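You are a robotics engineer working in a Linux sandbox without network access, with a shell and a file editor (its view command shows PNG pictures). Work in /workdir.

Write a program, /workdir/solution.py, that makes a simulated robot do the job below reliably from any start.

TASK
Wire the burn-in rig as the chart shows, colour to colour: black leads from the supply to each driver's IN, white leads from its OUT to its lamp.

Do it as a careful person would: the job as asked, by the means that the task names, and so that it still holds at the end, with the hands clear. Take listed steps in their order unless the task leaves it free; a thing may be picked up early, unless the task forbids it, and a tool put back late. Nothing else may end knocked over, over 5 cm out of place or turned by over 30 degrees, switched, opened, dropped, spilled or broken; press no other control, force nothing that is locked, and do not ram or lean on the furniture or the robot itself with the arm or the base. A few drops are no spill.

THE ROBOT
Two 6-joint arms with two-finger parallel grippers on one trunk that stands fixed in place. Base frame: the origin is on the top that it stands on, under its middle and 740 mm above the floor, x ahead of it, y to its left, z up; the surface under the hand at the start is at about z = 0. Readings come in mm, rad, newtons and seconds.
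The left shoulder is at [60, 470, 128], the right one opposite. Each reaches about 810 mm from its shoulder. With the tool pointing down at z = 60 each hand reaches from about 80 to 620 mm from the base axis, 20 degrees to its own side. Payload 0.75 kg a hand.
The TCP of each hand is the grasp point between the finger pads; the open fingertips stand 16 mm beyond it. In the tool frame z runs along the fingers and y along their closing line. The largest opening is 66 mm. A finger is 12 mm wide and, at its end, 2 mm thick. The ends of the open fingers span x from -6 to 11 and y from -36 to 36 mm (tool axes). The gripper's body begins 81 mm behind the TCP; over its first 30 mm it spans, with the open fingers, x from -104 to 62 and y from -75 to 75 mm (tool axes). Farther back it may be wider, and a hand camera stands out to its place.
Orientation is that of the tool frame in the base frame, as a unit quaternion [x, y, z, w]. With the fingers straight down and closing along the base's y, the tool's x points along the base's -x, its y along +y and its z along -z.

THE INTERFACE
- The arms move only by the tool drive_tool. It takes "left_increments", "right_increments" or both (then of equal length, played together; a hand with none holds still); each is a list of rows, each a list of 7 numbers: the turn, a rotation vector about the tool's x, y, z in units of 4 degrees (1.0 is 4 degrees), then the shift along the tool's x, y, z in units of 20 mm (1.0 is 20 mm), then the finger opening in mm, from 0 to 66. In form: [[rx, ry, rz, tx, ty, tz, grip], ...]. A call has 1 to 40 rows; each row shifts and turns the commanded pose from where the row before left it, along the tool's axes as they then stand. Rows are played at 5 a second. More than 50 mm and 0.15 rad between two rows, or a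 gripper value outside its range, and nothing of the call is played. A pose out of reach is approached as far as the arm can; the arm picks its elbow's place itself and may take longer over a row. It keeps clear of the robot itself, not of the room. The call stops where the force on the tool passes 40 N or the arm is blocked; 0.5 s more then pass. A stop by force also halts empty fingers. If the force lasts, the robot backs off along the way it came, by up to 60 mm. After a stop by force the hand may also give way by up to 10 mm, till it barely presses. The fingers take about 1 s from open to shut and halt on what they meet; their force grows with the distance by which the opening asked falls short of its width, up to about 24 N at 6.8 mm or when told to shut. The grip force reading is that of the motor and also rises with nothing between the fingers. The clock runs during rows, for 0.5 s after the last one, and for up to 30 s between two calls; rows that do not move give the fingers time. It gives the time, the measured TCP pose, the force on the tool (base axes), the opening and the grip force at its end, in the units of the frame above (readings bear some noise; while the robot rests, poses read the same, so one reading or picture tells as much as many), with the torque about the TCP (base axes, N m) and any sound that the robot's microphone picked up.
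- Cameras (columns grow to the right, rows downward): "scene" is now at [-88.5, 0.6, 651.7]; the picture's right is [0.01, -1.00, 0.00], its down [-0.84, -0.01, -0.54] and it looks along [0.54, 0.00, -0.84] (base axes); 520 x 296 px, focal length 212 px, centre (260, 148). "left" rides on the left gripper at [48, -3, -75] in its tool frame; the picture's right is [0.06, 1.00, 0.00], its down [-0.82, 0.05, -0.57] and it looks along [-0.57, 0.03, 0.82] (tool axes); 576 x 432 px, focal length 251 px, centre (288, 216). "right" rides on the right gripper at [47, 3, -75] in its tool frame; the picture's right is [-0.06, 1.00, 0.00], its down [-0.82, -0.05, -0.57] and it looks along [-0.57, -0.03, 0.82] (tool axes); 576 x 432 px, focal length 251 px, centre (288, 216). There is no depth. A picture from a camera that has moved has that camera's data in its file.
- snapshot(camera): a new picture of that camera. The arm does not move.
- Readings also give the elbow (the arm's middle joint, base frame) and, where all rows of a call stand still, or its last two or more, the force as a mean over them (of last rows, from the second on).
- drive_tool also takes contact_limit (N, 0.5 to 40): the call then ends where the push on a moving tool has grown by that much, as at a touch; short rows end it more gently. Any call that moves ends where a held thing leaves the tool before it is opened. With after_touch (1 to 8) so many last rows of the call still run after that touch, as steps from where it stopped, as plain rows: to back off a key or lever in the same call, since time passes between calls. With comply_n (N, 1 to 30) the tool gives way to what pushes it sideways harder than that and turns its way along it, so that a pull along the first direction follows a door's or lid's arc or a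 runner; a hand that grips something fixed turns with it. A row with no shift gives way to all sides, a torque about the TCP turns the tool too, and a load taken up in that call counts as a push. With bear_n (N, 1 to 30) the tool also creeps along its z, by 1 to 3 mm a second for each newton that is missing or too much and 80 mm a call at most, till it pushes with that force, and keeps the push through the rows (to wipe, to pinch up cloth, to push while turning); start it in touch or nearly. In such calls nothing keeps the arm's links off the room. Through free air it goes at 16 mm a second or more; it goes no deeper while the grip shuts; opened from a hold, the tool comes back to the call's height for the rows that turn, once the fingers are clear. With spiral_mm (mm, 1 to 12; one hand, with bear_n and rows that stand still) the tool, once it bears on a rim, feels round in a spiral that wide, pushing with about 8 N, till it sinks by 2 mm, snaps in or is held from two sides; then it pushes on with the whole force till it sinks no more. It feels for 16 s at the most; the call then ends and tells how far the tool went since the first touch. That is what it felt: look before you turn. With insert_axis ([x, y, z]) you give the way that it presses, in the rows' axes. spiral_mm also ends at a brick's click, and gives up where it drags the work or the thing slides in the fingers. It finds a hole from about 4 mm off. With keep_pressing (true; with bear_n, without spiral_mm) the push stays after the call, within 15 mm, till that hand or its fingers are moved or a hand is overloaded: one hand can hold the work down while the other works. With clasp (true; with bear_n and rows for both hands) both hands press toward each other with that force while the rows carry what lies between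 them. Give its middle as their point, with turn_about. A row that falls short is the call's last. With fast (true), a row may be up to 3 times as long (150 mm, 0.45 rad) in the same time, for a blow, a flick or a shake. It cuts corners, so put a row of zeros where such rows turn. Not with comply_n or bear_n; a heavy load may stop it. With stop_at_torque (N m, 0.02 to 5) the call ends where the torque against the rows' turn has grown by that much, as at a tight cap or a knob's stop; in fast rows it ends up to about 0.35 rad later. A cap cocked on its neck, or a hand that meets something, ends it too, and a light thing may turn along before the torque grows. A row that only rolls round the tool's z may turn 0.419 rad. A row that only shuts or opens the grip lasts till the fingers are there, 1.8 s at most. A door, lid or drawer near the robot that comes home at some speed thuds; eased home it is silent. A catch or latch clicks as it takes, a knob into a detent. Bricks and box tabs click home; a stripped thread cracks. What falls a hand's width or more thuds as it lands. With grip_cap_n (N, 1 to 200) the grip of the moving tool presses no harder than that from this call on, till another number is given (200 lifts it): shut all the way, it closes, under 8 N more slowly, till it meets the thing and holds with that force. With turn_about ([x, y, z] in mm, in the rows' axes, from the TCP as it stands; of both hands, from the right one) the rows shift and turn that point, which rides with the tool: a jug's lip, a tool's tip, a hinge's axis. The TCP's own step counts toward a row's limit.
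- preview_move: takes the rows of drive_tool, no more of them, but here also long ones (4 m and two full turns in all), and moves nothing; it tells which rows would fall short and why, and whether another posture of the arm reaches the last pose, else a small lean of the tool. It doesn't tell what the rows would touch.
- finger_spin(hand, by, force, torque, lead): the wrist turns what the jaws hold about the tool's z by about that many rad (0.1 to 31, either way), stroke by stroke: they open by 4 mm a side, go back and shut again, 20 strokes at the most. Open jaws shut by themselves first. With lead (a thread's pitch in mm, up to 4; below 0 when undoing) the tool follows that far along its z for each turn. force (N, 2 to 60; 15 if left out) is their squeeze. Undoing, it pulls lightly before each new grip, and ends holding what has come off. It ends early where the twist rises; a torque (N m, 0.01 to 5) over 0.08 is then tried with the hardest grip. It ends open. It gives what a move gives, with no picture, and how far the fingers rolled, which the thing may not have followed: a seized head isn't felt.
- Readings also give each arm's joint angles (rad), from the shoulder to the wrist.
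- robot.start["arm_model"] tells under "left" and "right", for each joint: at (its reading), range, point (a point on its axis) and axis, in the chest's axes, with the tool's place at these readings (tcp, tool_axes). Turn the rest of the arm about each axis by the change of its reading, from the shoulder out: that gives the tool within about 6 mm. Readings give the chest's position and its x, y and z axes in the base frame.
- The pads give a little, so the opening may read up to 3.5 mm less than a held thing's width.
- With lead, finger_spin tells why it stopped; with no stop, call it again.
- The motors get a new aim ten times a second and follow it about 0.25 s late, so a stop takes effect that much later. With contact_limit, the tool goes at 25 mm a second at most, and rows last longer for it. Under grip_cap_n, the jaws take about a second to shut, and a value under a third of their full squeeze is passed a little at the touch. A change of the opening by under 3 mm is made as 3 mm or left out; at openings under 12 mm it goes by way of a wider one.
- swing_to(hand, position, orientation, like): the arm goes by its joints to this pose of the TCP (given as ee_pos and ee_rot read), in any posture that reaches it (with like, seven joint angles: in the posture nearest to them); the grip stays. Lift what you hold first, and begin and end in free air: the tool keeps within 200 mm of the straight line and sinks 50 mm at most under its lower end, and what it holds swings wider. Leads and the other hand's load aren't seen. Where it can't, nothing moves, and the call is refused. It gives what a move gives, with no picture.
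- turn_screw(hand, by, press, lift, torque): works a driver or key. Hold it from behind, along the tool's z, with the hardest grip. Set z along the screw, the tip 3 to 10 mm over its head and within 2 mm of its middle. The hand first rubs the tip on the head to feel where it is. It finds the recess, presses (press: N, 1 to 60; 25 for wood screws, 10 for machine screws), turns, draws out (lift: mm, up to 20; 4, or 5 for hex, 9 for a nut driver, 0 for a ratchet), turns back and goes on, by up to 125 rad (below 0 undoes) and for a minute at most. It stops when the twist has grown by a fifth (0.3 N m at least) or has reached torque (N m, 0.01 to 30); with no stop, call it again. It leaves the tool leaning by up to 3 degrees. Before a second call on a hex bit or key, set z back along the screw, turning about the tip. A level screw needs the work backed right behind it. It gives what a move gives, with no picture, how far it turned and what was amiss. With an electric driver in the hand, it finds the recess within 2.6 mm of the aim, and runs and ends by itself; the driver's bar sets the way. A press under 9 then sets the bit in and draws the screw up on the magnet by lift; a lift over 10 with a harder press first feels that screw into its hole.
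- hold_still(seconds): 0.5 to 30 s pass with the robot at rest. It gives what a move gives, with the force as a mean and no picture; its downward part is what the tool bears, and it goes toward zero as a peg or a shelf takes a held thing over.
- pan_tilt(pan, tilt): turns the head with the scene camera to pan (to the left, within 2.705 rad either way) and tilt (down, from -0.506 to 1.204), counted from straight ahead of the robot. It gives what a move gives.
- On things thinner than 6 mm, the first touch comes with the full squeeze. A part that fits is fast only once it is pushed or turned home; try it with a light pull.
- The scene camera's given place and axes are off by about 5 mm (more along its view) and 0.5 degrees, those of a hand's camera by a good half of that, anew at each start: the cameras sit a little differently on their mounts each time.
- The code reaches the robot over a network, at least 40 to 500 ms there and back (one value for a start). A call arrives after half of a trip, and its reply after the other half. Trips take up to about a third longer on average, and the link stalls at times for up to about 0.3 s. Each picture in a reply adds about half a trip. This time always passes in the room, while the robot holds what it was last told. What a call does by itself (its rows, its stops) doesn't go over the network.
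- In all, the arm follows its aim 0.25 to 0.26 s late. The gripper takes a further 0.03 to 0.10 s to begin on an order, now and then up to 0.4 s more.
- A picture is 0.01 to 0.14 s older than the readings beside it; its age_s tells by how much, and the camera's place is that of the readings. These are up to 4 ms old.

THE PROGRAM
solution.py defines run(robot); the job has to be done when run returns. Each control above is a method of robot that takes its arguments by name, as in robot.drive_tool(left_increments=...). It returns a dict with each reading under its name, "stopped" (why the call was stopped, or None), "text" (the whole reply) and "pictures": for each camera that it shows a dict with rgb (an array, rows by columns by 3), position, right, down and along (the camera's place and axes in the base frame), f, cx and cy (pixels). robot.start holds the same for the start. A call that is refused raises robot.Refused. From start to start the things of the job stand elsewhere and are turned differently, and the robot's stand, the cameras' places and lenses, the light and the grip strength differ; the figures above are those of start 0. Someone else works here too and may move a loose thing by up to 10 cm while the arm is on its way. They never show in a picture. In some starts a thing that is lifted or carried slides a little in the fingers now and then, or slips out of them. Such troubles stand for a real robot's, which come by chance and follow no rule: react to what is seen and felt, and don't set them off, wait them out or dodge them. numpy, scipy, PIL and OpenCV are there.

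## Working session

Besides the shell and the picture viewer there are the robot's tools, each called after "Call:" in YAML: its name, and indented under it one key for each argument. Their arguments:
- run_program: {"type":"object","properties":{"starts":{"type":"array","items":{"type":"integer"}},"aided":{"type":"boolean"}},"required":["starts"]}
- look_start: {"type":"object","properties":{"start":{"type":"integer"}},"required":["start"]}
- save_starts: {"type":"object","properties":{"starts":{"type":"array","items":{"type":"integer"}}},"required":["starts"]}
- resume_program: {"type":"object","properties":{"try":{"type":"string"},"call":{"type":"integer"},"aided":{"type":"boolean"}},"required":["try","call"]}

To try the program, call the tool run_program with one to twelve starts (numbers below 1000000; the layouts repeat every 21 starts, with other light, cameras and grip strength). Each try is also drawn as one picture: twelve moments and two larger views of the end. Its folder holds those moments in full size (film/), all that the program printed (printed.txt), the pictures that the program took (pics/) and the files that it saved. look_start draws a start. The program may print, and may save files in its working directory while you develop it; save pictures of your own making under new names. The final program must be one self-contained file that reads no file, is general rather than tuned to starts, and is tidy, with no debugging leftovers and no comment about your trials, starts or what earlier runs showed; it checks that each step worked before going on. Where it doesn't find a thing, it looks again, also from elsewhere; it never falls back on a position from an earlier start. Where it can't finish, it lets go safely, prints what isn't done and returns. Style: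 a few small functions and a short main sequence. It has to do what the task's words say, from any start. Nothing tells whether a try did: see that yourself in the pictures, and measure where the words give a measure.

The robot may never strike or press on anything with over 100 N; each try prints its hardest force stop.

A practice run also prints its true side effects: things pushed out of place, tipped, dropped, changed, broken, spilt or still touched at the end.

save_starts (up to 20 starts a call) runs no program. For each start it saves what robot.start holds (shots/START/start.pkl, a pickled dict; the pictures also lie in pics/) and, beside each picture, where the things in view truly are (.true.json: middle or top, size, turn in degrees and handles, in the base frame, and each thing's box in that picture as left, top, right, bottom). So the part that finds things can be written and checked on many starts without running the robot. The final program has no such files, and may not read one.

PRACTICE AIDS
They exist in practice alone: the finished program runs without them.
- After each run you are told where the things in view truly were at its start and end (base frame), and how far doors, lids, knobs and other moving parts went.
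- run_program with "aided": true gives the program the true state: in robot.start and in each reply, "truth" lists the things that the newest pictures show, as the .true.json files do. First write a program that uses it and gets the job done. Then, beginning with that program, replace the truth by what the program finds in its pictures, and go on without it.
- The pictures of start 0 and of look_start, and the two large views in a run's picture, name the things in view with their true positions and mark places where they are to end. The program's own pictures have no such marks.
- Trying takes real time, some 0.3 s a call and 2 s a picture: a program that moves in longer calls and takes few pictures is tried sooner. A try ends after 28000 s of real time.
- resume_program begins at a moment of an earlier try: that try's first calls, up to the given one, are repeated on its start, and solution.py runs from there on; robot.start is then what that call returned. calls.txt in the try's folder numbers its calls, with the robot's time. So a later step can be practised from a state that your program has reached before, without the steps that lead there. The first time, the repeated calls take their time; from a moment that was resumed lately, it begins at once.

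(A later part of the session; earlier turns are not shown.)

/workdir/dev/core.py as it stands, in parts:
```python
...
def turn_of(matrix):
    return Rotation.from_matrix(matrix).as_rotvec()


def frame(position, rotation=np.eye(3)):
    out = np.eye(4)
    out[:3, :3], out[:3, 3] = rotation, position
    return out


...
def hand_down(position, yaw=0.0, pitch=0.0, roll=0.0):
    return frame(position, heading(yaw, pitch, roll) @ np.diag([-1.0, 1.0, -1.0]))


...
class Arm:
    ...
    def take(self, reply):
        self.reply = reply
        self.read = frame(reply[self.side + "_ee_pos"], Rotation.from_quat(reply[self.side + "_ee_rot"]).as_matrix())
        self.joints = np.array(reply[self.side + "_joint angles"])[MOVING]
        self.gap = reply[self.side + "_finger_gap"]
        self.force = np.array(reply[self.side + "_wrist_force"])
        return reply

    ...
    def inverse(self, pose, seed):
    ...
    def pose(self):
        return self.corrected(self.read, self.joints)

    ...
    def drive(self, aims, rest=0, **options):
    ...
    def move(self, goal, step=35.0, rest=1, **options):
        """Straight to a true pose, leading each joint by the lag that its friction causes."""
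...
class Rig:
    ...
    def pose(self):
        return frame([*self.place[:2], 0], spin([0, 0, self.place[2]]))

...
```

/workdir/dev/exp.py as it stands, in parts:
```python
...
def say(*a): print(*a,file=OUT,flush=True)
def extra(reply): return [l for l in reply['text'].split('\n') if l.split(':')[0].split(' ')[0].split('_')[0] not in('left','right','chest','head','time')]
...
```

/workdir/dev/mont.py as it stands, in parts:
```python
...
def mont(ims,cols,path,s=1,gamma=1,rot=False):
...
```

View /workdir/dev/a.png

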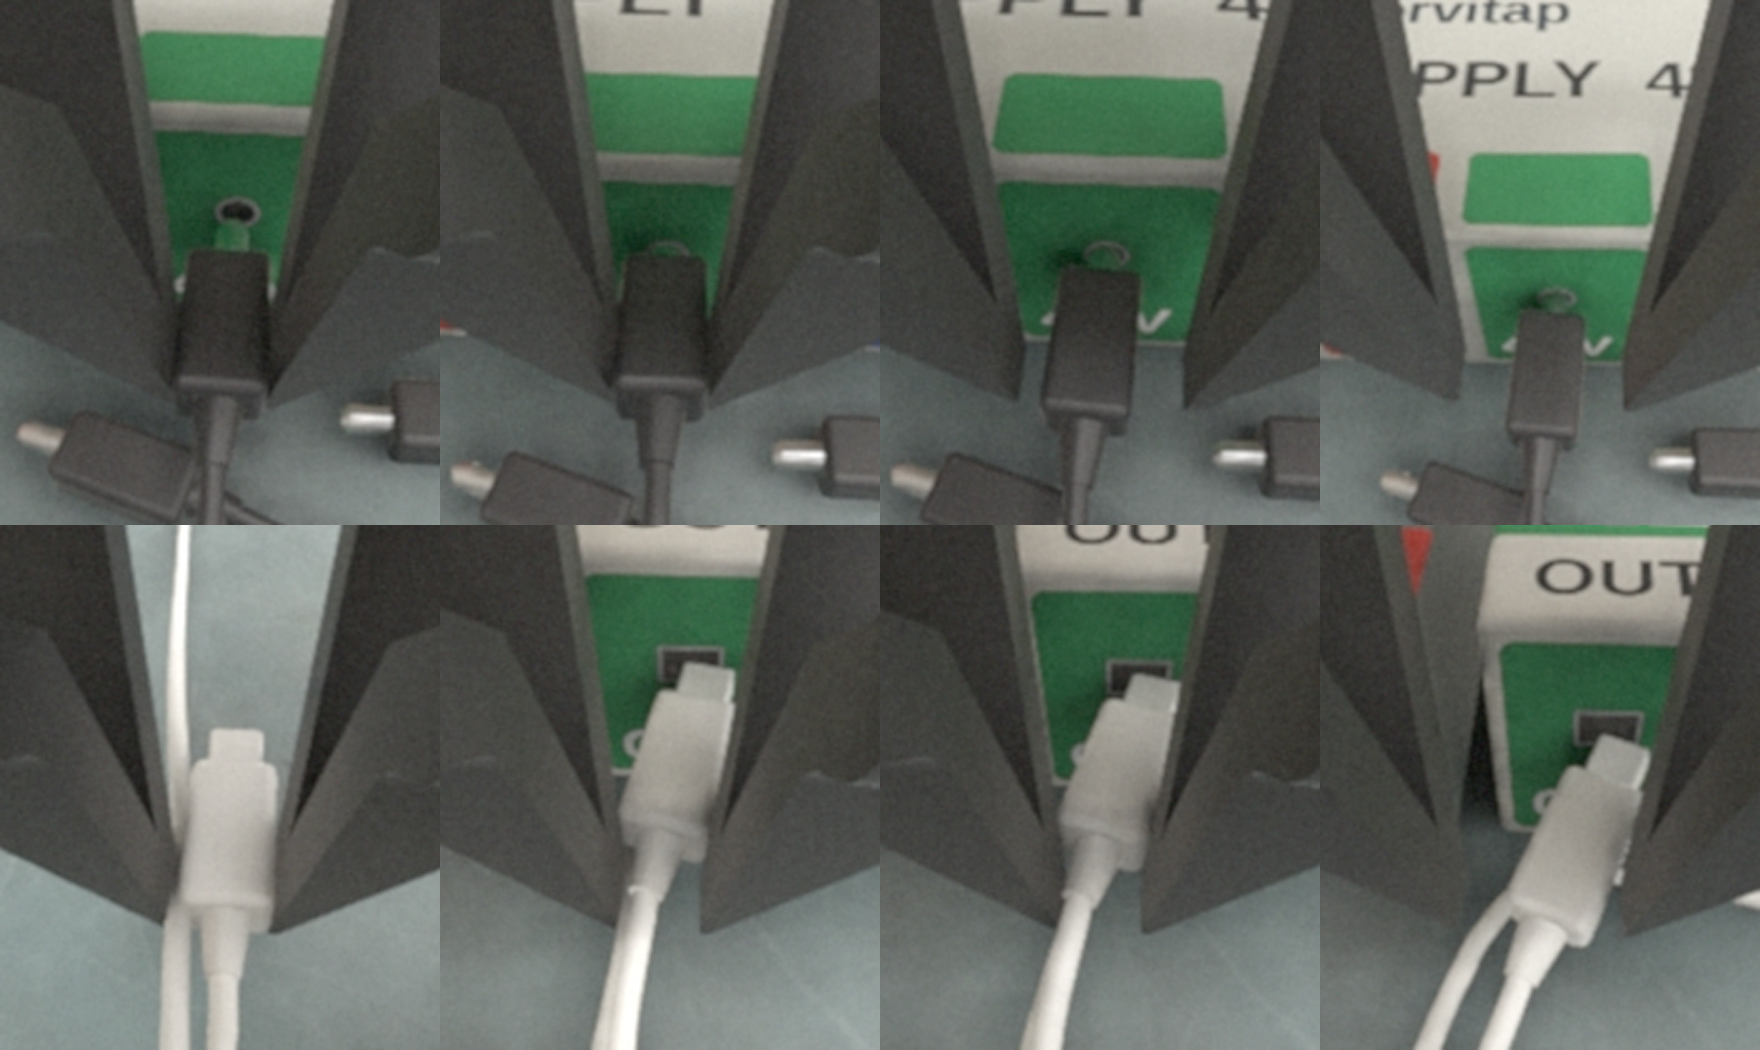

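```bash
cd /workdir; ls; ls dev runs; cat dev/core.py
```

```text
dev
pics
runs
shots
solution.py
start0
dev:
__pycache__
a.png
b.png
ba0.py
ba1.pkl
ba1.py
core.py
exp.py
h.py
kin.py
m0.png
m1.png
m2.png
m3.png
m4.png
mont.py
obs0.pkl
rect.py
show.sh
t.py
up.py

runs:
002_start1
003_start0
004_start0
005_start0
005_start1
005_start2
006_start0
006_start3
007_start0
008_start0
009_start0
import cv2
import numpy as np
from scipy.optimize import least_squares
from scipy.spatial.transform import Rotation

SOCKET_Y = np.array([403, 319, 249, 207, 159, 117, 63, 21, -21, -63, -117, -159, -207, -249, -319, -403.])
SOCKET_Z = 36.0
HUES = {"red": 0, "yellow": 48, "green": 140, "blue": 220}
MOVING = [0, 1, 3, 4, 5, 6]


def spin(vector):
    return cv2.Rodrigues(np.asarray(vector, float))[0]


def turn_of(matrix):
    return Rotation.from_matrix(matrix).as_rotvec()


def frame(position, rotation=np.eye(3)):
    out = np.eye(4)
    out[:3, :3], out[:3, 3] = rotation, position
    return out


def nudge(six):
    return frame(six[:3], spin(six[3:]))


def carry(pose, points):
    return np.asarray(points, float) @ pose[:3, :3].T + pose[:3, 3]


def heading(yaw, pitch=0.0, roll=0.0):
    """Axes with x along a compass direction, pitched up and rolled by so many degrees."""
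    return Rotation.from_euler("ZYX", [yaw, -pitch, roll], degrees=True).as_matrix()


def hand_down(position, yaw=0.0, pitch=0.0, roll=0.0):
    return frame(position, heading(yaw, pitch, roll) @ np.diag([-1.0, 1.0, -1.0]))


def unit(v):
    return v / np.linalg.norm(v, axis=-1, keepdims=True)


class View:
    def __init__(self, picture, pose=None):
        self.rgb, self.f = picture["rgb"], picture["f"]
        self.centre = np.array([picture["cx"], picture["cy"]]) - 0.5
        self.given = frame(picture["position"], np.column_stack([picture["right"], picture["down"], picture["along"]]))
        self.pose = self.given if pose is None else pose

    def pixels(self, points):
        local = (np.asarray(points, float) - self.pose[:3, 3]) @ self.pose[:3, :3]
        return local[..., :2] / np.maximum(local[..., 2:], 1e-3) * self.f + self.centre

    def rays(self, pixels):
        flat = (np.asarray(pixels, float) - self.centre) / self.f
        return unit(np.concatenate([flat, np.ones_like(flat[..., :1])], -1)) @ self.pose[:3, :3].T


def sample(image, pixels, outside=0):
    pixels = np.asarray(pixels, np.float32)
    grid = pixels.reshape(-1, pixels.shape[-2], 2)
    out = cv2.remap(image, grid, None, cv2.INTER_LINEAR, borderValue=(outside,) * 4)
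    return out.reshape(pixels.shape[:-1] + image.shape[2:])


class Arm:
    LAG_UP = np.radians([0.2, 0.55, 0.5, 0.28, 0.3, 0.42])
    LAG_DOWN = np.radians([-0.22, -1.6, -0.25, -0.24, -0.35, -0.15])

    def __init__(self, robot, side):
        self.robot, self.side = robot, side
        model = robot.start["arm_model"][side]
        self.axes = unit(np.array(model["axis"], float)[MOVING])
        chest = np.array(robot.start["chest position"])
        self.points = np.array(model["point"])[MOVING] + chest
        self.zero = np.array(model["at"])[MOVING]
        self.limits = np.array(model["range"])[MOVING]
        self.tool = frame(model["tcp"] + chest, Rotation.from_matrix(np.array(model["tool_axes"]).T).as_matrix())
        self.offsets, self.mount_error = np.zeros(6), np.zeros(6)
        self.take(robot.start)
        self.mount = np.linalg.inv(self.read) @ View(robot.start["pictures"][side]).given
        self.aim, self.grip = self.read, 66.0

    def take(self, reply):
        self.reply = reply
        self.read = frame(reply[self.side + "_ee_pos"], Rotation.from_quat(reply[self.side + "_ee_rot"]).as_matrix())
        self.joints = np.array(reply[self.side + "_joint angles"])[MOVING]
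        self.gap = reply[self.side + "_finger_gap"]
        self.force = np.array(reply[self.side + "_wrist_force"])
        return reply

    def forward(self, joints, with_jacobian=False):
        pose, screws = np.eye(4), []
        for axis, point, angle in zip(self.axes, self.points, joints - self.zero):
            screws.append((pose[:3, :3] @ axis, carry(pose, point)))
            turn = spin(axis * angle)
            pose = pose @ frame(point - turn @ point, turn)
        pose = pose @ self.tool
        if not with_jacobian:
            return pose
        axes, points = np.array(screws).transpose(1, 0, 2)
        return pose, np.hstack([np.cross(axes, pose[:3, 3] - points), axes]).T

    def inverse(self, pose, seed):
        joints = np.array(seed, float)
        for _ in range(40):
            now, jacobian = self.forward(joints, True)
            error = np.r_[pose[:3, 3] - now[:3, 3], cv2.Rodrigues(pose[:3, :3] @ now[:3, :3].T)[0].ravel()]
            step = np.linalg.lstsq(jacobian, error, rcond=None)[0]
            joints += step * min(1.0, 0.4 / (np.abs(step).max() + 1e-12))
            if np.abs(step).max() < 1e-4:
                return joints
        return None

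    def corrected(self, read, joints):
        return self.forward(joints + self.offsets) @ np.linalg.inv(self.forward(joints)) @ read

    @property
    def pose(self):
        return self.corrected(self.read, self.joints)

    def locate(self, view):
        view.pose = self.corrected(view.given, view.joints) @ nudge(self.mount_error)
        view.tool = self.corrected(view.given @ np.linalg.inv(self.mount), view.joints)
        return view

    def look(self):
        view = View(self.robot.snapshot(camera=self.side)["pictures"][self.side])
        view.joints, view.gap = self.joints, self.gap
        return self.locate(view)

    def drive(self, aims, rest=0, **options):
        rows = []
        for aim in aims:
            step = np.linalg.inv(self.aim) @ aim
            turn = turn_of(step[:3, :3])
            count = int(max(np.linalg.norm(step[:3, 3]) / 45, np.linalg.norm(turn) / 0.14)) + 1
            for k in range(count):
                shift = spin(-turn * k / count) @ step[:3, 3] / count
                rows.append([*np.degrees(turn) / count / 4, *shift / 20, self.grip])
            self.aim = aim
        rows = np.array(rows + [[0, 0, 0, 0, 0, 0, self.grip]] * rest, float).tolist()
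        for first in range(0, len(rows), 40):
            reply = self.take(self.robot.drive_tool(**{self.side + "_increments": rows[first:first + 40]}, **options))
            if reply["stopped"]:
                break
        return reply

    def move(self, goal, step=35.0, rest=1, **options):
        """Straight to a true pose, leading each joint by the lag that its friction causes."""
        start = self.pose
        turn = turn_of(goal[:3, :3] @ start[:3, :3].T)
        shift = goal[:3, 3] - start[:3, 3]
        count = int(max(np.linalg.norm(shift) / step, np.linalg.norm(turn) / 0.12)) + 1
        joints, aims = self.joints + self.offsets, []
        misfit = np.linalg.inv(self.read) @ self.forward(self.joints)
        side = np.zeros(6)
        for k in range(1, count + 1):
            way = frame(start[:3, 3] + shift * k / count, spin(turn * k / count) @ start[:3, :3])
            following = self.inverse(way @ misfit, joints)
            if following is None:
                raise ValueError("out of reach")
            side = np.clip(side + (following - joints) / np.radians(0.12), -1, 1)
            lead = (self.LAG_UP + self.LAG_DOWN + side * (self.LAG_UP - self.LAG_DOWN)) / 2
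            aims.append(self.forward(following - self.offsets + lead))
            joints = following
        return self.drive(aims, rest, **options)

    def settle(self, goal, tolerance=1.0, tries=6):
        for _ in range(tries):
            miss = np.linalg.norm(self.pose[:3, 3] - goal[:3, 3])
            if miss < tolerance:
                break
            self.move(goal, step=10)
        return np.linalg.norm(self.pose[:3, 3] - goal[:3, 3])

    def fingers(self, opening, rest=3):
        self.grip = opening
        return self.drive([], rest)


def colour_masks(rgb):
    hsv = cv2.cvtColor(cv2.GaussianBlur(rgb, (0, 0), 0.7).astype(np.float32) / 255, cv2.COLOR_RGB2HSV)
    vivid = (hsv[..., 1] > 0.42) & (hsv[..., 2] > 0.14)
    return {name: (vivid & (np.abs((hsv[..., 0] - hue + 180) % 360 - 180) < 20)).astype(np.uint8)
            for name, hue in HUES.items()}


def find_holes(rgb):
    """Colour of the panel and pixel of each dark, convex spot inside a coloured area."""
    found, value = [], rgb.max(2).astype(float)
    for colour, mask in colour_masks(rgb).items():
        outlines, tree = cv2.findContours(mask, cv2.RETR_CCOMP, cv2.CHAIN_APPROX_NONE)
        for outline, links in zip(outlines, tree[0] if outlines else []):
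            area = cv2.contourArea(outline)
            if links[3] < 0 or not 12 < area < 1200 or area < 0.9 * cv2.contourArea(cv2.convexHull(outline)):
                continue
            spot = cv2.drawContours(np.zeros_like(mask), [outline], -1, 1, -1)
            around = np.median(value[cv2.dilate(spot, np.ones((5, 5))) > spot])
            if value[spot > 0].min() < 0.6 * around:
                m = cv2.moments(np.clip(0.8 * around - value, 0, None) * spot)
                found.append((colour, np.array([m["m10"], m["m01"]]) / m["m00"]))
    return found


class Rig:
    def __init__(self, place, colours):
        self.place, self.colours = np.array(place, float), colours

    @property
    def pose(self):
        return frame([*self.place[:2], 0], spin([0, 0, self.place[2]]))

    @property
    def sockets(self):
        return carry(self.pose, [[0, y, SOCKET_Z] for y in SOCKET_Y])


def find_rig(view):
    masks = np.dstack(list(colour_masks(view.rgb).values())).astype(np.float32)
    panel = np.array([[0, y + dy, z] for y in SOCKET_Y for dy in (-11, 11) for z in (20, 46)])
    bare = np.array([[-9, y, 0] for y in SOCKET_Y] + [[0, s * y, 30] for y in (361, 435, 288) for s in (-1, 1)])
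    best = (0, None, None)
    for yaw in np.radians(np.arange(-12, 13, 1.5)):
        places = np.stack(np.meshgrid(np.arange(330, 540, 4.0), np.arange(-200, 200, 4.0), 0), -1).reshape(-1, 1, 3)
        seen = sample(masks, view.pixels(places + np.vstack([panel, bare]) @ spin([0, 0, yaw]).T))
        shares = seen[:, :len(panel)].reshape(len(places), 16, 4, 4).mean(2)
        score = shares.max(2).sum(1) - 0.7 * seen[:, len(panel):].sum((1, 2))
        k = score.argmax()
        if score[k] > best[0]:
            best = (score[k], [*places[k, 0, :2], yaw], [list(HUES)[c] for c in shares[k].argmax(1)])
    return Rig(*best[1:]) if best[0] > 10 else None


def match_holes(view, rig, slack, within):
    """Pairs of socket number and pixel, under the turn of the camera that explains the most holes."""
    if not view.holes:
        return []
    seen = view.rays([pixel for _, pixel in view.holes])
    wanted = unit(rig.sockets - view.pose[:3, 3])
    alike = np.array([[colour == c for c in rig.colours] for colour, _ in view.holes])
    turns = [np.zeros(3)] + [np.cross(seen[i], wanted[j]) for i, j in np.argwhere(alike & (seen @ wanted.T > np.cos(slack)))]
    best = (0, [])
    for turn in turns:
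        apart = np.where(alike, np.linalg.norm((seen @ spin(turn).T)[:, None] - wanted, axis=2), 9)
        pairs = [(j, view.holes[apart[:, j].argmin()][1]) for j in range(16) if apart[:, j].min() < within]
        score = len(pairs) - 3 * np.linalg.norm(turn)
        if score > best[0]:
            best = (score, pairs)
    return best[1]


def fit_calibration(rig, arms, views, slack, within):
    seen = [(arm, view, match_holes(view, rig, slack, within)) for arm in arms for view in views[arm]]
    seen = [(arm, view, *map(np.array, zip(*pairs))) for arm, view, pairs in seen if len(pairs) > 1]
    spread = np.r_[[0.03] * 6, [3] * 3, [0.006] * 3]

    def misfit(values):
        rig.place = values[:3]
        for arm, own in zip(arms, values[3:].reshape(-1, 12)):
            arm.offsets, arm.mount_error = own[:6], own[6:]
        sockets = rig.sockets
        off = [(arm.locate(view).pixels(sockets[numbers]) - pixels).ravel() for arm, view, numbers, pixels in seen]
        return np.concatenate(off + [0.5 * (values[3:].reshape(-1, 12) / spread).ravel()])

    guess = np.concatenate([rig.place] + [np.r_[arm.offsets, arm.mount_error] for arm in arms])
    scale = np.r_[10, 10, 0.02, np.tile(spread, len(arms))]
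    fit = least_squares(misfit, guess, loss="cauchy" if slack == 0 else "soft_l1", x_scale=scale, max_nfev=25)
    off = np.abs(misfit(fit.x)[:-12 * len(arms)])
    for arm in arms:
        for view in views[arm]:
            arm.locate(view)
    return np.median(off), len(off) // 2


def park(arm):
    arm.move(hand_down([250, 420 if arm.side == "left" else -420, 300]))


def survey(robot, arms):
    for arm in arms:
        park(arm)
    robot.pan_tilt(pan=0, tilt=1.0)
    scene = View(robot.snapshot(camera="scene")["pictures"]["scene"])
    rig = find_rig(scene)
    views = {}
    for arm in arms:
        sign = 1 if arm.side == "left" else -1
        views[arm] = []
        for back, along, height, yaw, pitch in ((150, 360, 130, 0, 10), (100, 300, 90, 35, 0), (100, 300, 90, -40, 0),
                                               (70, 230, 100, 0, -15), (220, 200, 70, 10, 30), (90, 130, 80, 40, 0),
                                               (90, 130, 80, -40, 0), (60, 60, 80, 0, 0), (200, 60, 130, 0, 10)):
            spot = carry(rig.pose, [-back, sign * along, height])
            arm.move(hand_down(spot, np.degrees(rig.place[2]) + yaw, pitch), rest=3)
            view = arm.look()
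            view.holes = find_holes(view.rgb)
            views[arm].append(view)
        park(arm)
    for slack, within in ((0.2, 0.04), (0.04, 0.015), (0, 0.012)):
        quality = fit_calibration(rig, arms, views, slack, within)
    print("calibration", quality, rig.place)
    return rig, scene, views
```

```bash
cd /workdir; cat dev/exp.py; cat solution.py; cat dev/show.sh; cat dev/mont.py
```

```text
import sys,pickle,time
from core import *
np.set_printoptions(precision=1,suppress=True,linewidth=200)
OUT=open('detail.txt','w')
def say(*a): print(*a,file=OUT,flush=True)
def extra(reply): return [l for l in reply['text'].split('\n') if l.split(':')[0].split(' ')[0].split('_')[0] not in('left','right','chest','head','time')]
class X:
    def __init__(s,robot):
        s.robot=robot; s.arms=[Arm(robot,'left'),Arm(robot,'right')]; s.log=[]; s.views=[]
        s.rig,s.scene,s.cal=survey(robot,s.arms); s.a=s.arms[0]
    def show(s,tag,g=None):
        a=s.a; s.log.append((tag,a.side,a.aim.copy(),{k:v for k,v in a.reply.items() if k!='truth'}))
        say(tag,'pose',a.pose[:3,3],'err',(a.pose-g)[:3,3] if g is not None else '','F',a.force,'gap',a.gap,a.reply['stopped'] or '',extra(a.reply) or '')
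    def plug(s,tag='',quiet=False):
        a=s.a; r=s.robot.snapshot(camera=a.side); v=View(r['pictures'][a.side]); v.joints,v.gap=a.joints,a.gap; a.locate(v); v.truth=r['truth']; v.tag=tag; v.side=a.side; s.views.append(v)
        t=min([t for t in r['truth'] if 'plug' in t['name']],key=lambda t:np.linalg.norm(np.array(t['centre'])-a.pose[:3,3])); v.plug=t
        if not quiet: say('      plug',t['centre'],t['yaw'],t['tilt'],'in tool',carry(np.linalg.inv(a.pose),t['centre']))
        return t
    def grasp(s,P,dx=0):
        a=s.a; yaw=P['yaw']+90; c=np.array(P['centre'],float)-heading(yaw)[:,0]*dx; a.grip=30
        g=hand_down([*c[:2],120],yaw); a.move(g); s.plug('above',True)
        g=hand_down([*c[:2],50],yaw); a.move(g,step=15); a.settle(g); s.plug('low',True)
        g=hand_down([*c[:2],18],yaw); a.move(g,step=4); a.settle(g); s.show('grasp',g); s.plug('grasp')
        a.fingers(0,6); s.show('shut',g); s.plug('shut')
        g=hand_down([*c[:2],80],yaw); a.move(g,step=20); s.plug('lift')
    def save(s):
        pickle.dump(dict(log=s.log,views=s.views,cal={a.side:s.cal[a] for a in s.arms},rig=s.rig,scene=s.scene,start=s.robot.start,par={a.side:(a.offsets,a.mount_error) for a in s.arms}),open('log.pkl','wb'))
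def resync(a):
    r=a.robot.swing_to(hand=a.side,position=a.read[:3,3].tolist(),orientation=Rotation.from_matrix(a.read[:3,:3]).as_quat().tolist()); a.aim=a.read; a.take(r)
def tip_in_hand(s,t,shift):
    tl=np.radians(t['tilt']-90); d=heading(t['yaw']+90,t['tilt']-90)[:,0]
    return carry(np.linalg.inv(s.a.pose),np.array(t['centre'])+d*t['size'][2]/2-shift)
KP=np.array([130,80,300,50,120,8.])
def press(a,F,rest=2):
    q=a.inverse(a.read,a.joints); _,J=a.forward(q,True)
    tau=J[:3].T@F/1000; go=np.linalg.solve(J,np.r_[unit(F),0,0,0]); side=np.clip(go/np.radians(.03),-1,1)
    lead=(a.LAG_UP+a.LAG_DOWN+side*(a.LAG_UP-a.LAG_DOWN))/2
    return a.drive([a.forward(q+lead+tau/KP)],rest)
import sys; sys.path.insert(0,'/workdir/dev')
from exp import *
def run(robot):
    s=X(robot); a=s.a; rig=s.rig
    shift=np.array([420-rig.place[0],50*np.sign(rig.place[1])-rig.place[1],0])
    R=sorted([t for t in robot.start['truth'] if t['name']=='round plug' and t['centre'][1]>50 and abs(t['yaw'])>90],key=lambda t:t['centre'][0])
    F=[t for t in robot.start['truth'] if t['name']=='flat plug' and t['centre'][1]>-50 and abs(t['yaw'])>90]
    for P,k,how in ((R[0],7,'spiral'),(R[1],5,'own'),(F[0],2,'spiral')):
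        a.move(hand_down([250,200,150],-45))
        s.grasp(P)
        S=rig.sockets[k]; say('socket',S,how)
        a.move(hand_down([300,S[1],100],-45),step=25)
        g=hand_down(S+[-70,0,40],0); a.move(g,step=25); t=s.plug('front')
        inhand=tip_in_hand(s,t,shift)
        def at(d): 
            g=hand_down([0,0,0],0); g[:3,3]=S+d-g[:3,:3]@inhand; return g
        g=at([-15,0,0]); a.move(g,step=10); a.settle(g)
        g=at([-2,0,0]); a.move(g,step=2); a.settle(g,.6); s.show('near',g); s.plug('near')
        if how=='spiral':
            a.drive([],3,bear_n=25,spiral_mm=3,insert_axis=[-1,0,0]); s.show('spiral',g); s.plug('push')
        else:
            for f in (1,2,3,4,6,8,11,14,17,20,23,26):
                press(a,np.array([f,0,0.])); s.show('press %d'%f,g); s.plug('push')
                if extra(a.reply): break
        a.fingers(26,5); s.show('open',g); s.plug('open')
        a.drive([frame([-5,0,40])@a.aim],1); s.show('up',g); s.plug('up'); resync(a); s.show('sync',g)
    park(a); s.plug('end'); robot.snapshot(camera='scene')
    s.save()
cut -c1-330 $1/detail.txt | sed 's/pose//; s/gap//' | tr -s ' ' | awk '/^ plug/{printf " |%s",$0; next}{printf "\n%s",$0}'; echo
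import cv2,numpy as np
def mont(ims,cols,path,s=1,gamma=1,rot=False):
    ims=[cv2.rotate(i,cv2.ROTATE_180) if rot else i for i in ims]
    if s!=1: ims=[cv2.resize(i,None,fx=s,fy=s,interpolation=cv2.INTER_CUBIC if s>1 else cv2.INTER_AREA) for i in ims]
    h=max(i.shape[0] for i in ims); w=max(i.shape[1] for i in ims)
    n=-(-len(ims)//cols); o=np.zeros((n*h,cols*w,3),np.uint8)
    for k,i in enumerate(ims):
        if i.ndim==2: i=np.dstack([i]*3)
        o[k//cols*h:k//cols*h+i.shape[0],k%cols*w:k%cols*w+i.shape[1]]=i
    o=(255*(o/255.)**gamma).astype('uint8')
    cv2.imwrite(path,o[...,::-1])
```

View /workdir/start0/pics/000_scene.png

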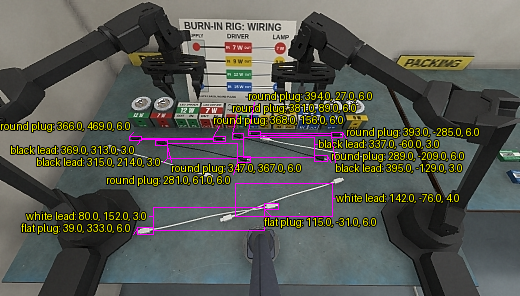

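```bash
cd /workdir; sh dev/show.sh runs/009_start0; ls runs/009_start0 runs/009_start0/pics | head -40; cat runs/009_start0/calls.txt | tail -40 | cut -c1-200
```

```text
grasp [281. 61.5 17.2] err [-0. 0.5 -0.8] F [ 1.6 -2.1 3.3] 30.1  | plug [281.0, 61.0, 6.0] 168.0 90 in tool [-0.5 0.1 11.2]
shut [279.8 61.3 16.8] err [-1.2 0.3 -1.2] F [-2.2 2.5 8.9] 13.1  | plug [279.0, 62.0, 6.0] 167.0 90 in tool [ 0.4 -0.9 10.8] | plug [279.0, 62.0, 67.0] 166.0 90 in tool [ 0.1 -0.6 10.6]
socket [419.2 69.2 36. ] spiral | plug [352.0, 70.0, 64.0] -92.0 90 in tool [-1.6 1.1 10.5]
near [393.9 70.8 46. ] err [ 0. 0.2 -0.4] F [-2.7 3.8 -0.7] 13.1  | plug [395.0, 72.0, 35.0] -91.0 90 in tool [-1.1 1.2 11. ]
spiral [401.6 69.2 49.7] err [ 7.8 -1.5 3.2] F [-3.2 3.2 -2.1] 13.1 stopped in row 3 (left hand): it sank and bears again, or is held from two sides; the commanded pose is now the measured one ['the left tool went since the first touch: [5.2, 0.0, 0.5]', 'stopped in row 3 (left hand): it sank and bears again, or is  | plug [402.0, 71.0, 38.0] -90.0 83 in tool [-0.8 1.9 11.6]
open [401.7 69.3 50. ] err [ 7.9 -1.4 3.5] F [-3.9 4.4 -1.9] 25.9  | plug [402.0, 72.0, 35.0] -94.0 93 in tool [-0.8 2.7 14.9]
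up [397.1 70.7 73.7] err [ 3.2 0. 27.3] F [-1.1 0.7 -5.9] 25.9  | plug [402.0, 72.0, 35.0] -94.0 93 in tool [-7.3 0.5 38.4]
sync [396.5 70.6 71.2] err [ 2.6 -0.1 24.8] F [0.9 0. 2. ] 25.9 
grasp [367.6 156.6 17.3] err [-0.4 0.6 -0.7] F [-2.5 2. -1.7] 30.1  | plug [368.0, 156.0, 6.0] -180.0 90 in tool [-0.6 0.4 11.3]
shut [367.5 156.2 17.3] err [-0.5 0.2 -0.7] F [ 3.6 -3.5 0.6] 13.1  | plug [367.0, 156.0, 6.0] -180.0 90 in tool [-0.2 -0.5 11.3] | plug [365.0, 157.0, 61.0] -180.0 89 in tool [-1.1 -0.2 11.4]
socket [419.1 165.2 36. ] own | plug [349.0, 169.0, 57.0] -90.0 89 in tool [-2.1 1.9 11.6]
near [391.8 165.6 42.5] err [-1.4 0.4 -5.1] F [ 3.7 -3.9 -3.7] 13.1  | plug [394.0, 167.0, 31.0] -90.0 90 in tool [-2.2 1.3 11.5]
press 1 [391.9 168.1 36.2] err [ -1.3 2.8 -11.4] F [-3.9 3. 1.1] 13.1  | plug [394.0, 170.0, 25.0] -90.0 89 in tool [-2.3 1.7 11.2]
press 2 [392.1 171.7 29.4] err [ -1.1 6.4 -18.2] F [-6.8 5.9 -0.3] 13.1  | plug [394.0, 173.0, 18.0] -90.0 88 in tool [-2.2 0.9 11.3]
press 3 [393.9 176.4 23. ] err [ 0.7 11.1 -24.6] F [-1.6 1.9 0.9] 13.1  | plug [396.0, 178.0, 11.0] -90.0 88 in tool [-2.6 1. 12. ]
press 4 [395.9 179.3 20.7] err [ 2.7 14. -26.9] F [-7.2 4.7 4. ] 13.1  | plug [398.0, 181.0, 9.0] -91.0 88 in tool [-2.5 1. 11.7]
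press 6 [396.2 179.7 20.6] err [ 3. 14.4 -27. ] F [-13.3 5.2 6. ] 13.1  | plug [398.0, 182.0, 9.0] -91.0 88 in tool [-2.2 1.6 11.7]
press 8 [396.2 179.7 20.5] err [ 3. 14.4 -27.1] F [-17.6 4.6 3.9] 13.1  | plug [398.0, 182.0, 9.0] -91.0 88 in tool [-2.2 1.6 11.6]
press 11 [396.1 179.7 20.5] err [ 2.9 14.4 -27.1] F [-19. 2.5 6.7] 13.1  | plug [398.0, 182.0, 9.0] -91.0 88 in tool [-2.3 1.6 11.6]
press 14 [396.1 179.8 20.6] err [ 2.9 14.5 -27. ] F [-24.7 4.4 2.6] 13.1  | plug [398.0, 182.0, 9.0] -91.0 88 in tool [-2.3 1.5 11.7]
press 17 [396.1 179.8 20.6] err [ 2.9 14.5 -27. ] F [-27.1 2.9 3. ] 13.1  | plug [398.0, 182.0, 9.0] -91.0 88 in tool [-2.4 1.5 11.7]
press 20 [396.1 179.9 20.7] err [ 2.9 14.6 -26.9] F [-30.9 1.8 4.5] 13.1  | plug [398.0, 182.0, 9.0] -91.0 88 in tool [-2.4 1.4 11.8]
press 23 [396. 180. 20.8] err [ 2.8 14.7 -26.8] F [-35.7 2.3 1. ] 13.1  | plug [398.0, 182.0, 9.0] -92.0 88 in tool [-2.4 1.2 11.9]
press 26 [396.1 180.1 20.9] err [ 2.9 14.8 -26.7] F [-39. 3.7 -1.9] 13.1  | plug [398.0, 182.0, 9.0] -92.0 88 in tool [-2.3 1.1 11.9]
open [397.2 180. 22.2] err [ 4. 14.7 -25.4] F [ 1.8 -1.6 0.8] 23.7 stopped in row 1 (left hand): the force on the tool passed its limit at 41 N (the readings are from after the stop); the commanded pose is now the measured one ['stops so far: 1, the hardest at 41 N', 'stopped in row 1 (left hand): the force on the | plug [397.0, 182.0, 6.0] -91.0 88 in tool [-0.3 0.7 16.3]
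up [393.2 183.1 50.5] err [-0. 17.8 2.9] F [-0.5 0.5 -5.5] 26.2 ['stops so far: 1, the hardest at 41 N'] | plug [397.0, 182.0, 6.0] -91.0 88 in tool [-6.3 -5. 44. ]
sync [393.1 183.3 49.5] err [-0.1 18. 1.9] F [ 1.2 -0.8 3. ] 26.2 ['stops so far: 1, the hardest at 41 N']
grasp [115.7 -30. 17.2] err [ 0.7 1. -0.8] F [-0.3 9.2 9. ] 30.1 ['stops so far: 1, the hardest at 41 N'] | plug [115.0, -31.0, 6.0] -167.0 90 in tool [-0.9 -0.9 11.2]
shut [115.1 -30.1 17.2] err [ 0.1 0.9 -0.8] F [ 0.1 7.4 11.5] 15.0 ['stops so far: 1, the hardest at 41 N'] | plug [114.0, -32.0, 6.0] -167.0 91 in tool [-1.7 -1.5 11.2] | plug [115.0, -28.0, 57.0] -167.0 89 in tool [-1.3 -0.9 11. ]
socket [418.9 297.2 36. ] spiral | plug [349.0, 298.0, 58.0] -90.0 90 in tool [-4.4 0.2 10.8]
near [382.5 300.3 39.6] err [-8.7 1.3 -6.9] F [-9.7 1. -3.6] 12.5 ['stops so far: 1, the hardest at 41 N'] | plug [398.0, 300.0, 33.0] -101.0 93 in tool [-15.7 -0.4 6.1]
spiral [384.3 302.7 41.2] err [-6.9 3.8 -5.2] F [-14.5 -1.9 0. ] 12.8 ['the left tool went since the first touch: [1.7, 2.5, 0.9]', 'stops so far: 1, the hardest at 41 N'] | plug [398.0, 301.0, 34.0] -106.0 90 in tool [-13.9 -1.6 6.7]
open [393.9 307.3 42.7] err [ 2.7 8.4 -3.7] F [-1.9 0.6 -3.7] 25.9 ['stops so far: 1, the hardest at 41 N'] | plug [398.0, 304.0, 29.0] -111.0 99 in tool [-4.2 -3.6 13.6]
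up [390.4 308.1 81.4] err [-0.8 9.1 35. ] F [-1.4 0.5 -5.4] 25.9 ['stops so far: 1, the hardest at 41 N'] | plug [398.0, 304.0, 29.0] -111.0 99 in tool [-7.9 -5. 52.3]
sync [390.1 307.8 81.4] err [-1.1 8.9 34.9] F [0.3 0. 3.2] 25.9 ['stops so far: 1, the hardest at 41 N'] | plug [349.0, 420.0, 6.0] -23.0 90 in tool [-102. 0.7 291.3]
runs/009_start0:
calls.txt
detail.txt
film
film.png
log.pkl
pics
printed.txt
solution.py

runs/009_start0/pics:
000_left.json
000_left.png
000_right.json
000_right.png
000_scene.json
000_scene.png
005_scene.json
005_scene.png
007_left.json
007_left.png
010_left.json
010_left.png
012_left.json
012_left.png
015_left.json
015_left.png
017_left.json
017_left.png
020_left.json
020_left.png
022_left.json
022_left.png
025_left.json
025_left.png
027_left.json
027_left.png
031_right.json
031_right.png
034_right.json
159 212.1 s drive_tool
160 213.2 s drive_tool
161 214.3 s drive_tool
162 215.5 s drive_tool
163 216.6 s drive_tool
164 217.7 s drive_tool
165 218.8 s drive_tool
166 219.0 s snapshot
167 225.8 s drive_tool
168 226.0 s snapshot
169 227.8 s drive_tool
170 228.0 s snapshot
171 232.0 s drive_tool
172 234.2 s drive_tool
173 234.4 s snapshot
174 236.4 s drive_tool
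175 237.5 s drive_tool
176 238.6 s drive_tool
177 239.7 s drive_tool
178 240.8 s drive_tool
179 241.9 s drive_tool
180 243.0 s drive_tool
181 245.5 s drive_tool
182 246.8 s drive_tool
183 248.0 s drive_tool
184 249.3 s drive_tool
185 250.6 s drive_tool
186 251.9 s drive_tool
187 253.2 s drive_tool
188 253.4 s snapshot
189 270.8 s drive_tool
190 271.0 s snapshot
191 273.0 s drive_tool
192 273.1 s snapshot
193 274.4 s drive_tool
194 274.6 s snapshot
195 275.6 s swing_to
196 278.3 s drive_tool
197 278.5 s snapshot
198 278.8 s snapshot
```

```bash
cd /workdir; ls shots/1 shots/1/pics; python3 -c "
import sys; sys.path.insert(0,'dev')
from mont import *
import glob
ims=[cv2.imread(sorted(glob.glob(f'shots/{k}/pics/*scene*.png'))[0])[...,::-1] for k in (0,1,2,3)]
mont(ims,2,'dev/m0.png',1.8)
"
```

```text
shots/1:
pics
start.pkl

shots/1/pics:
000_left.json
000_left.png
000_left.true.json
000_right.json
000_right.png
000_right.true.json
000_scene.json
000_scene.png
000_scene.true.json
```

View /workdir/dev/m0.png

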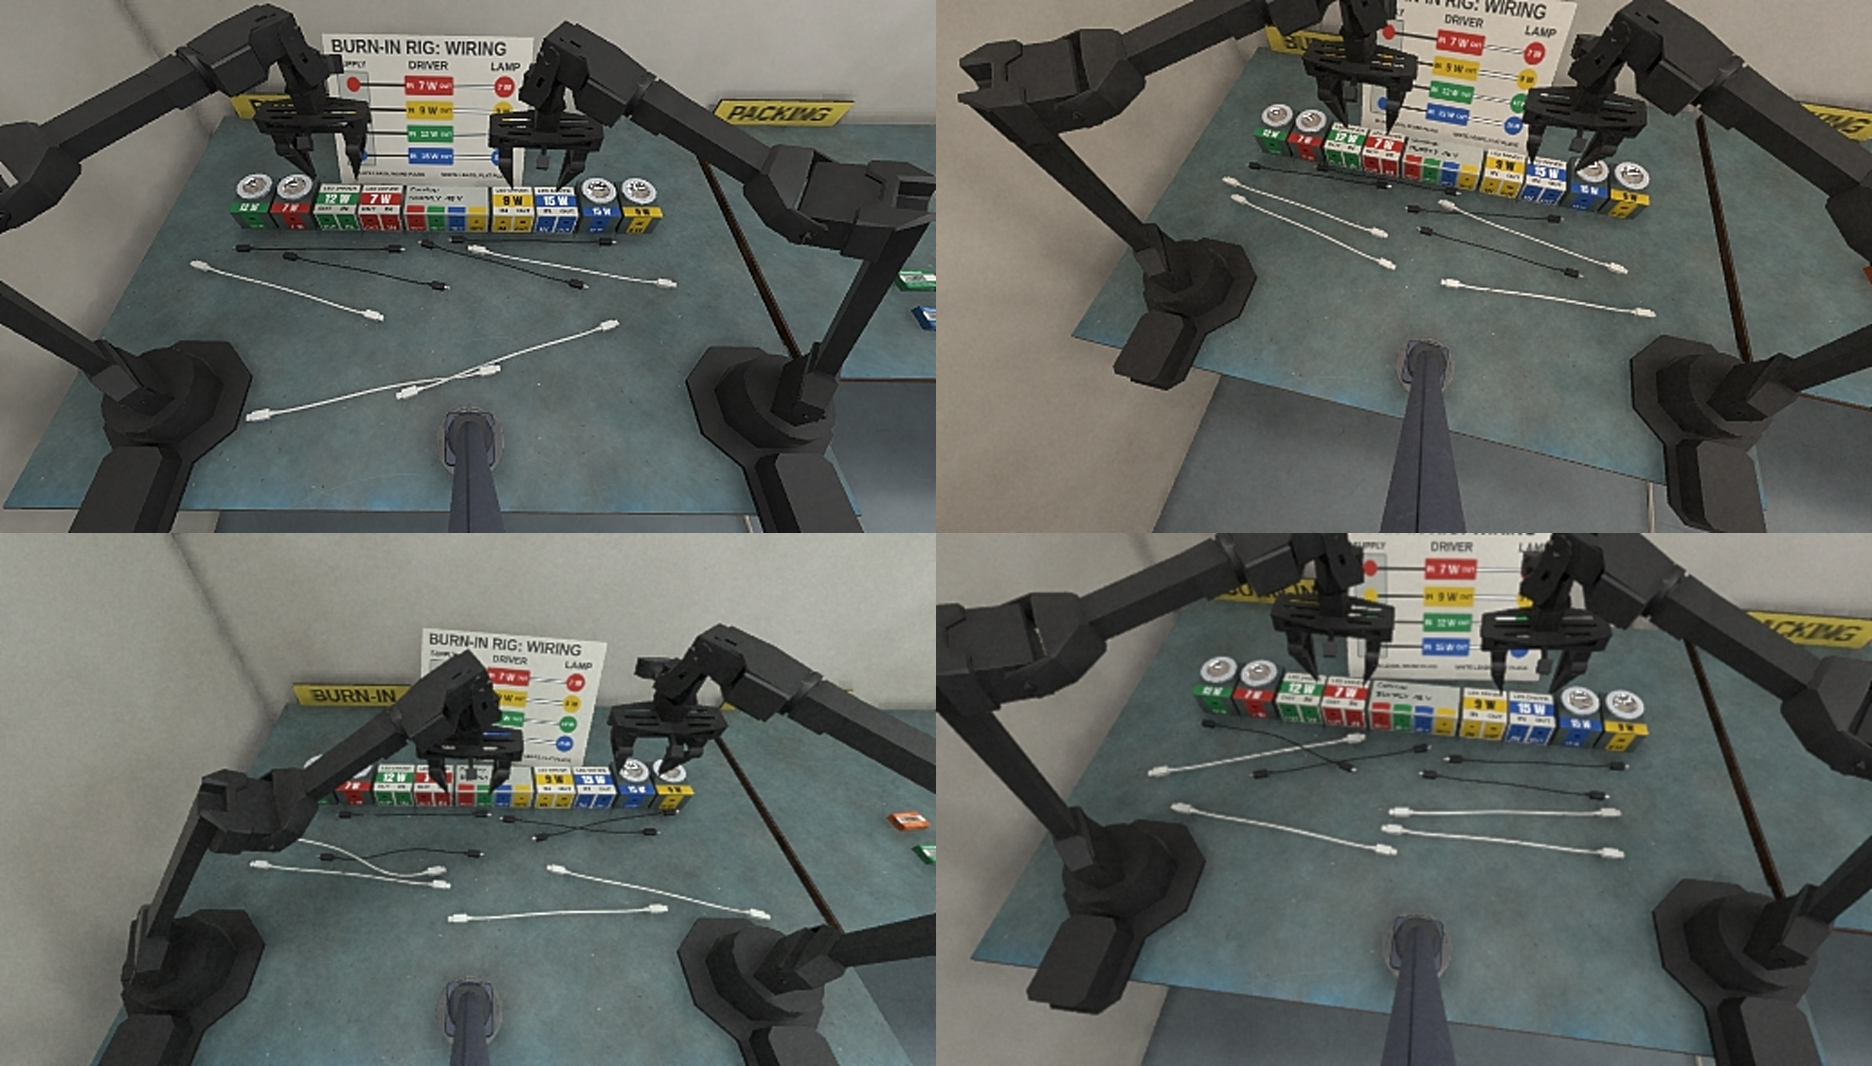

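```bash
cd /workdir; cat > solution.py <<'E'
import sys; sys.path.insert(0,'/workdir/dev')
from exp import *
np.set_printoptions(precision=2)
def run(robot):
    a=Arm(robot,'left'); log=[]
    def path(tag):
        for p,y in (([300,300,150],0),([380,100,80],0),([200,200,60],-80),([380,250,80],0),([300,300,150],0)):
            g=hand_down(p,y); a.move(g,rest=2); say(tag,(a.pose-g)[:3,3],np.degrees(turn_of(a.pose[:3,:3]@g[:3,:3].T)),np.degrees(a.inverse(a.aim,a.joints)-a.joints)); log.append((tag,a.aim,a.read,a.joints))
    r=robot.preview_move(left_increments=[[0,0,0,0,0,0,66]]); say(r)
    r=robot.preview_move(left_increments=[[0,0,0,-40,0,0,66]]); say(r)
    path('first'); path('again')
    g=hand_down([320,280,160],0)
    r=robot.swing_to(hand='left',position=g[:3,3].tolist(),orientation=Rotation.from_matrix(g[:3,:3]).as_quat().tolist()); a.take(r); say(extra(r),r['stopped'],(a.read-g)[:3,3],np.degrees(turn_of(a.read[:3,:3]@g[:3,:3].T)))
    a.aim=g; path('swing target')
    r=robot.swing_to(hand='left',position=g[:3,3].tolist(),orientation=Rotation.from_matrix(g[:3,:3]).as_quat().tolist()); a.take(r); say(extra(r),r['stopped'],(a.read-g)[:3,3],np.degrees(turn_of(a.read[:3,:3]@g[:3,:3].T)))
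    a.aim=a.read; path('swing read')
    r=a.drive([frame([30,0,0])@a.aim],0,contact_limit=0.5); say(extra(r),r['stopped'])
    if r['stopped']: a.aim=a.read
    path('contact')
    r=a.drive([],2,bear_n=1); say(extra(r),r['stopped'],a.read[:3,3])
    if r['stopped']: a.aim=a.read
    path('bear')
    pickle.dump(log,open('log.pkl','wb'))
E
```

```text
(no output)
```

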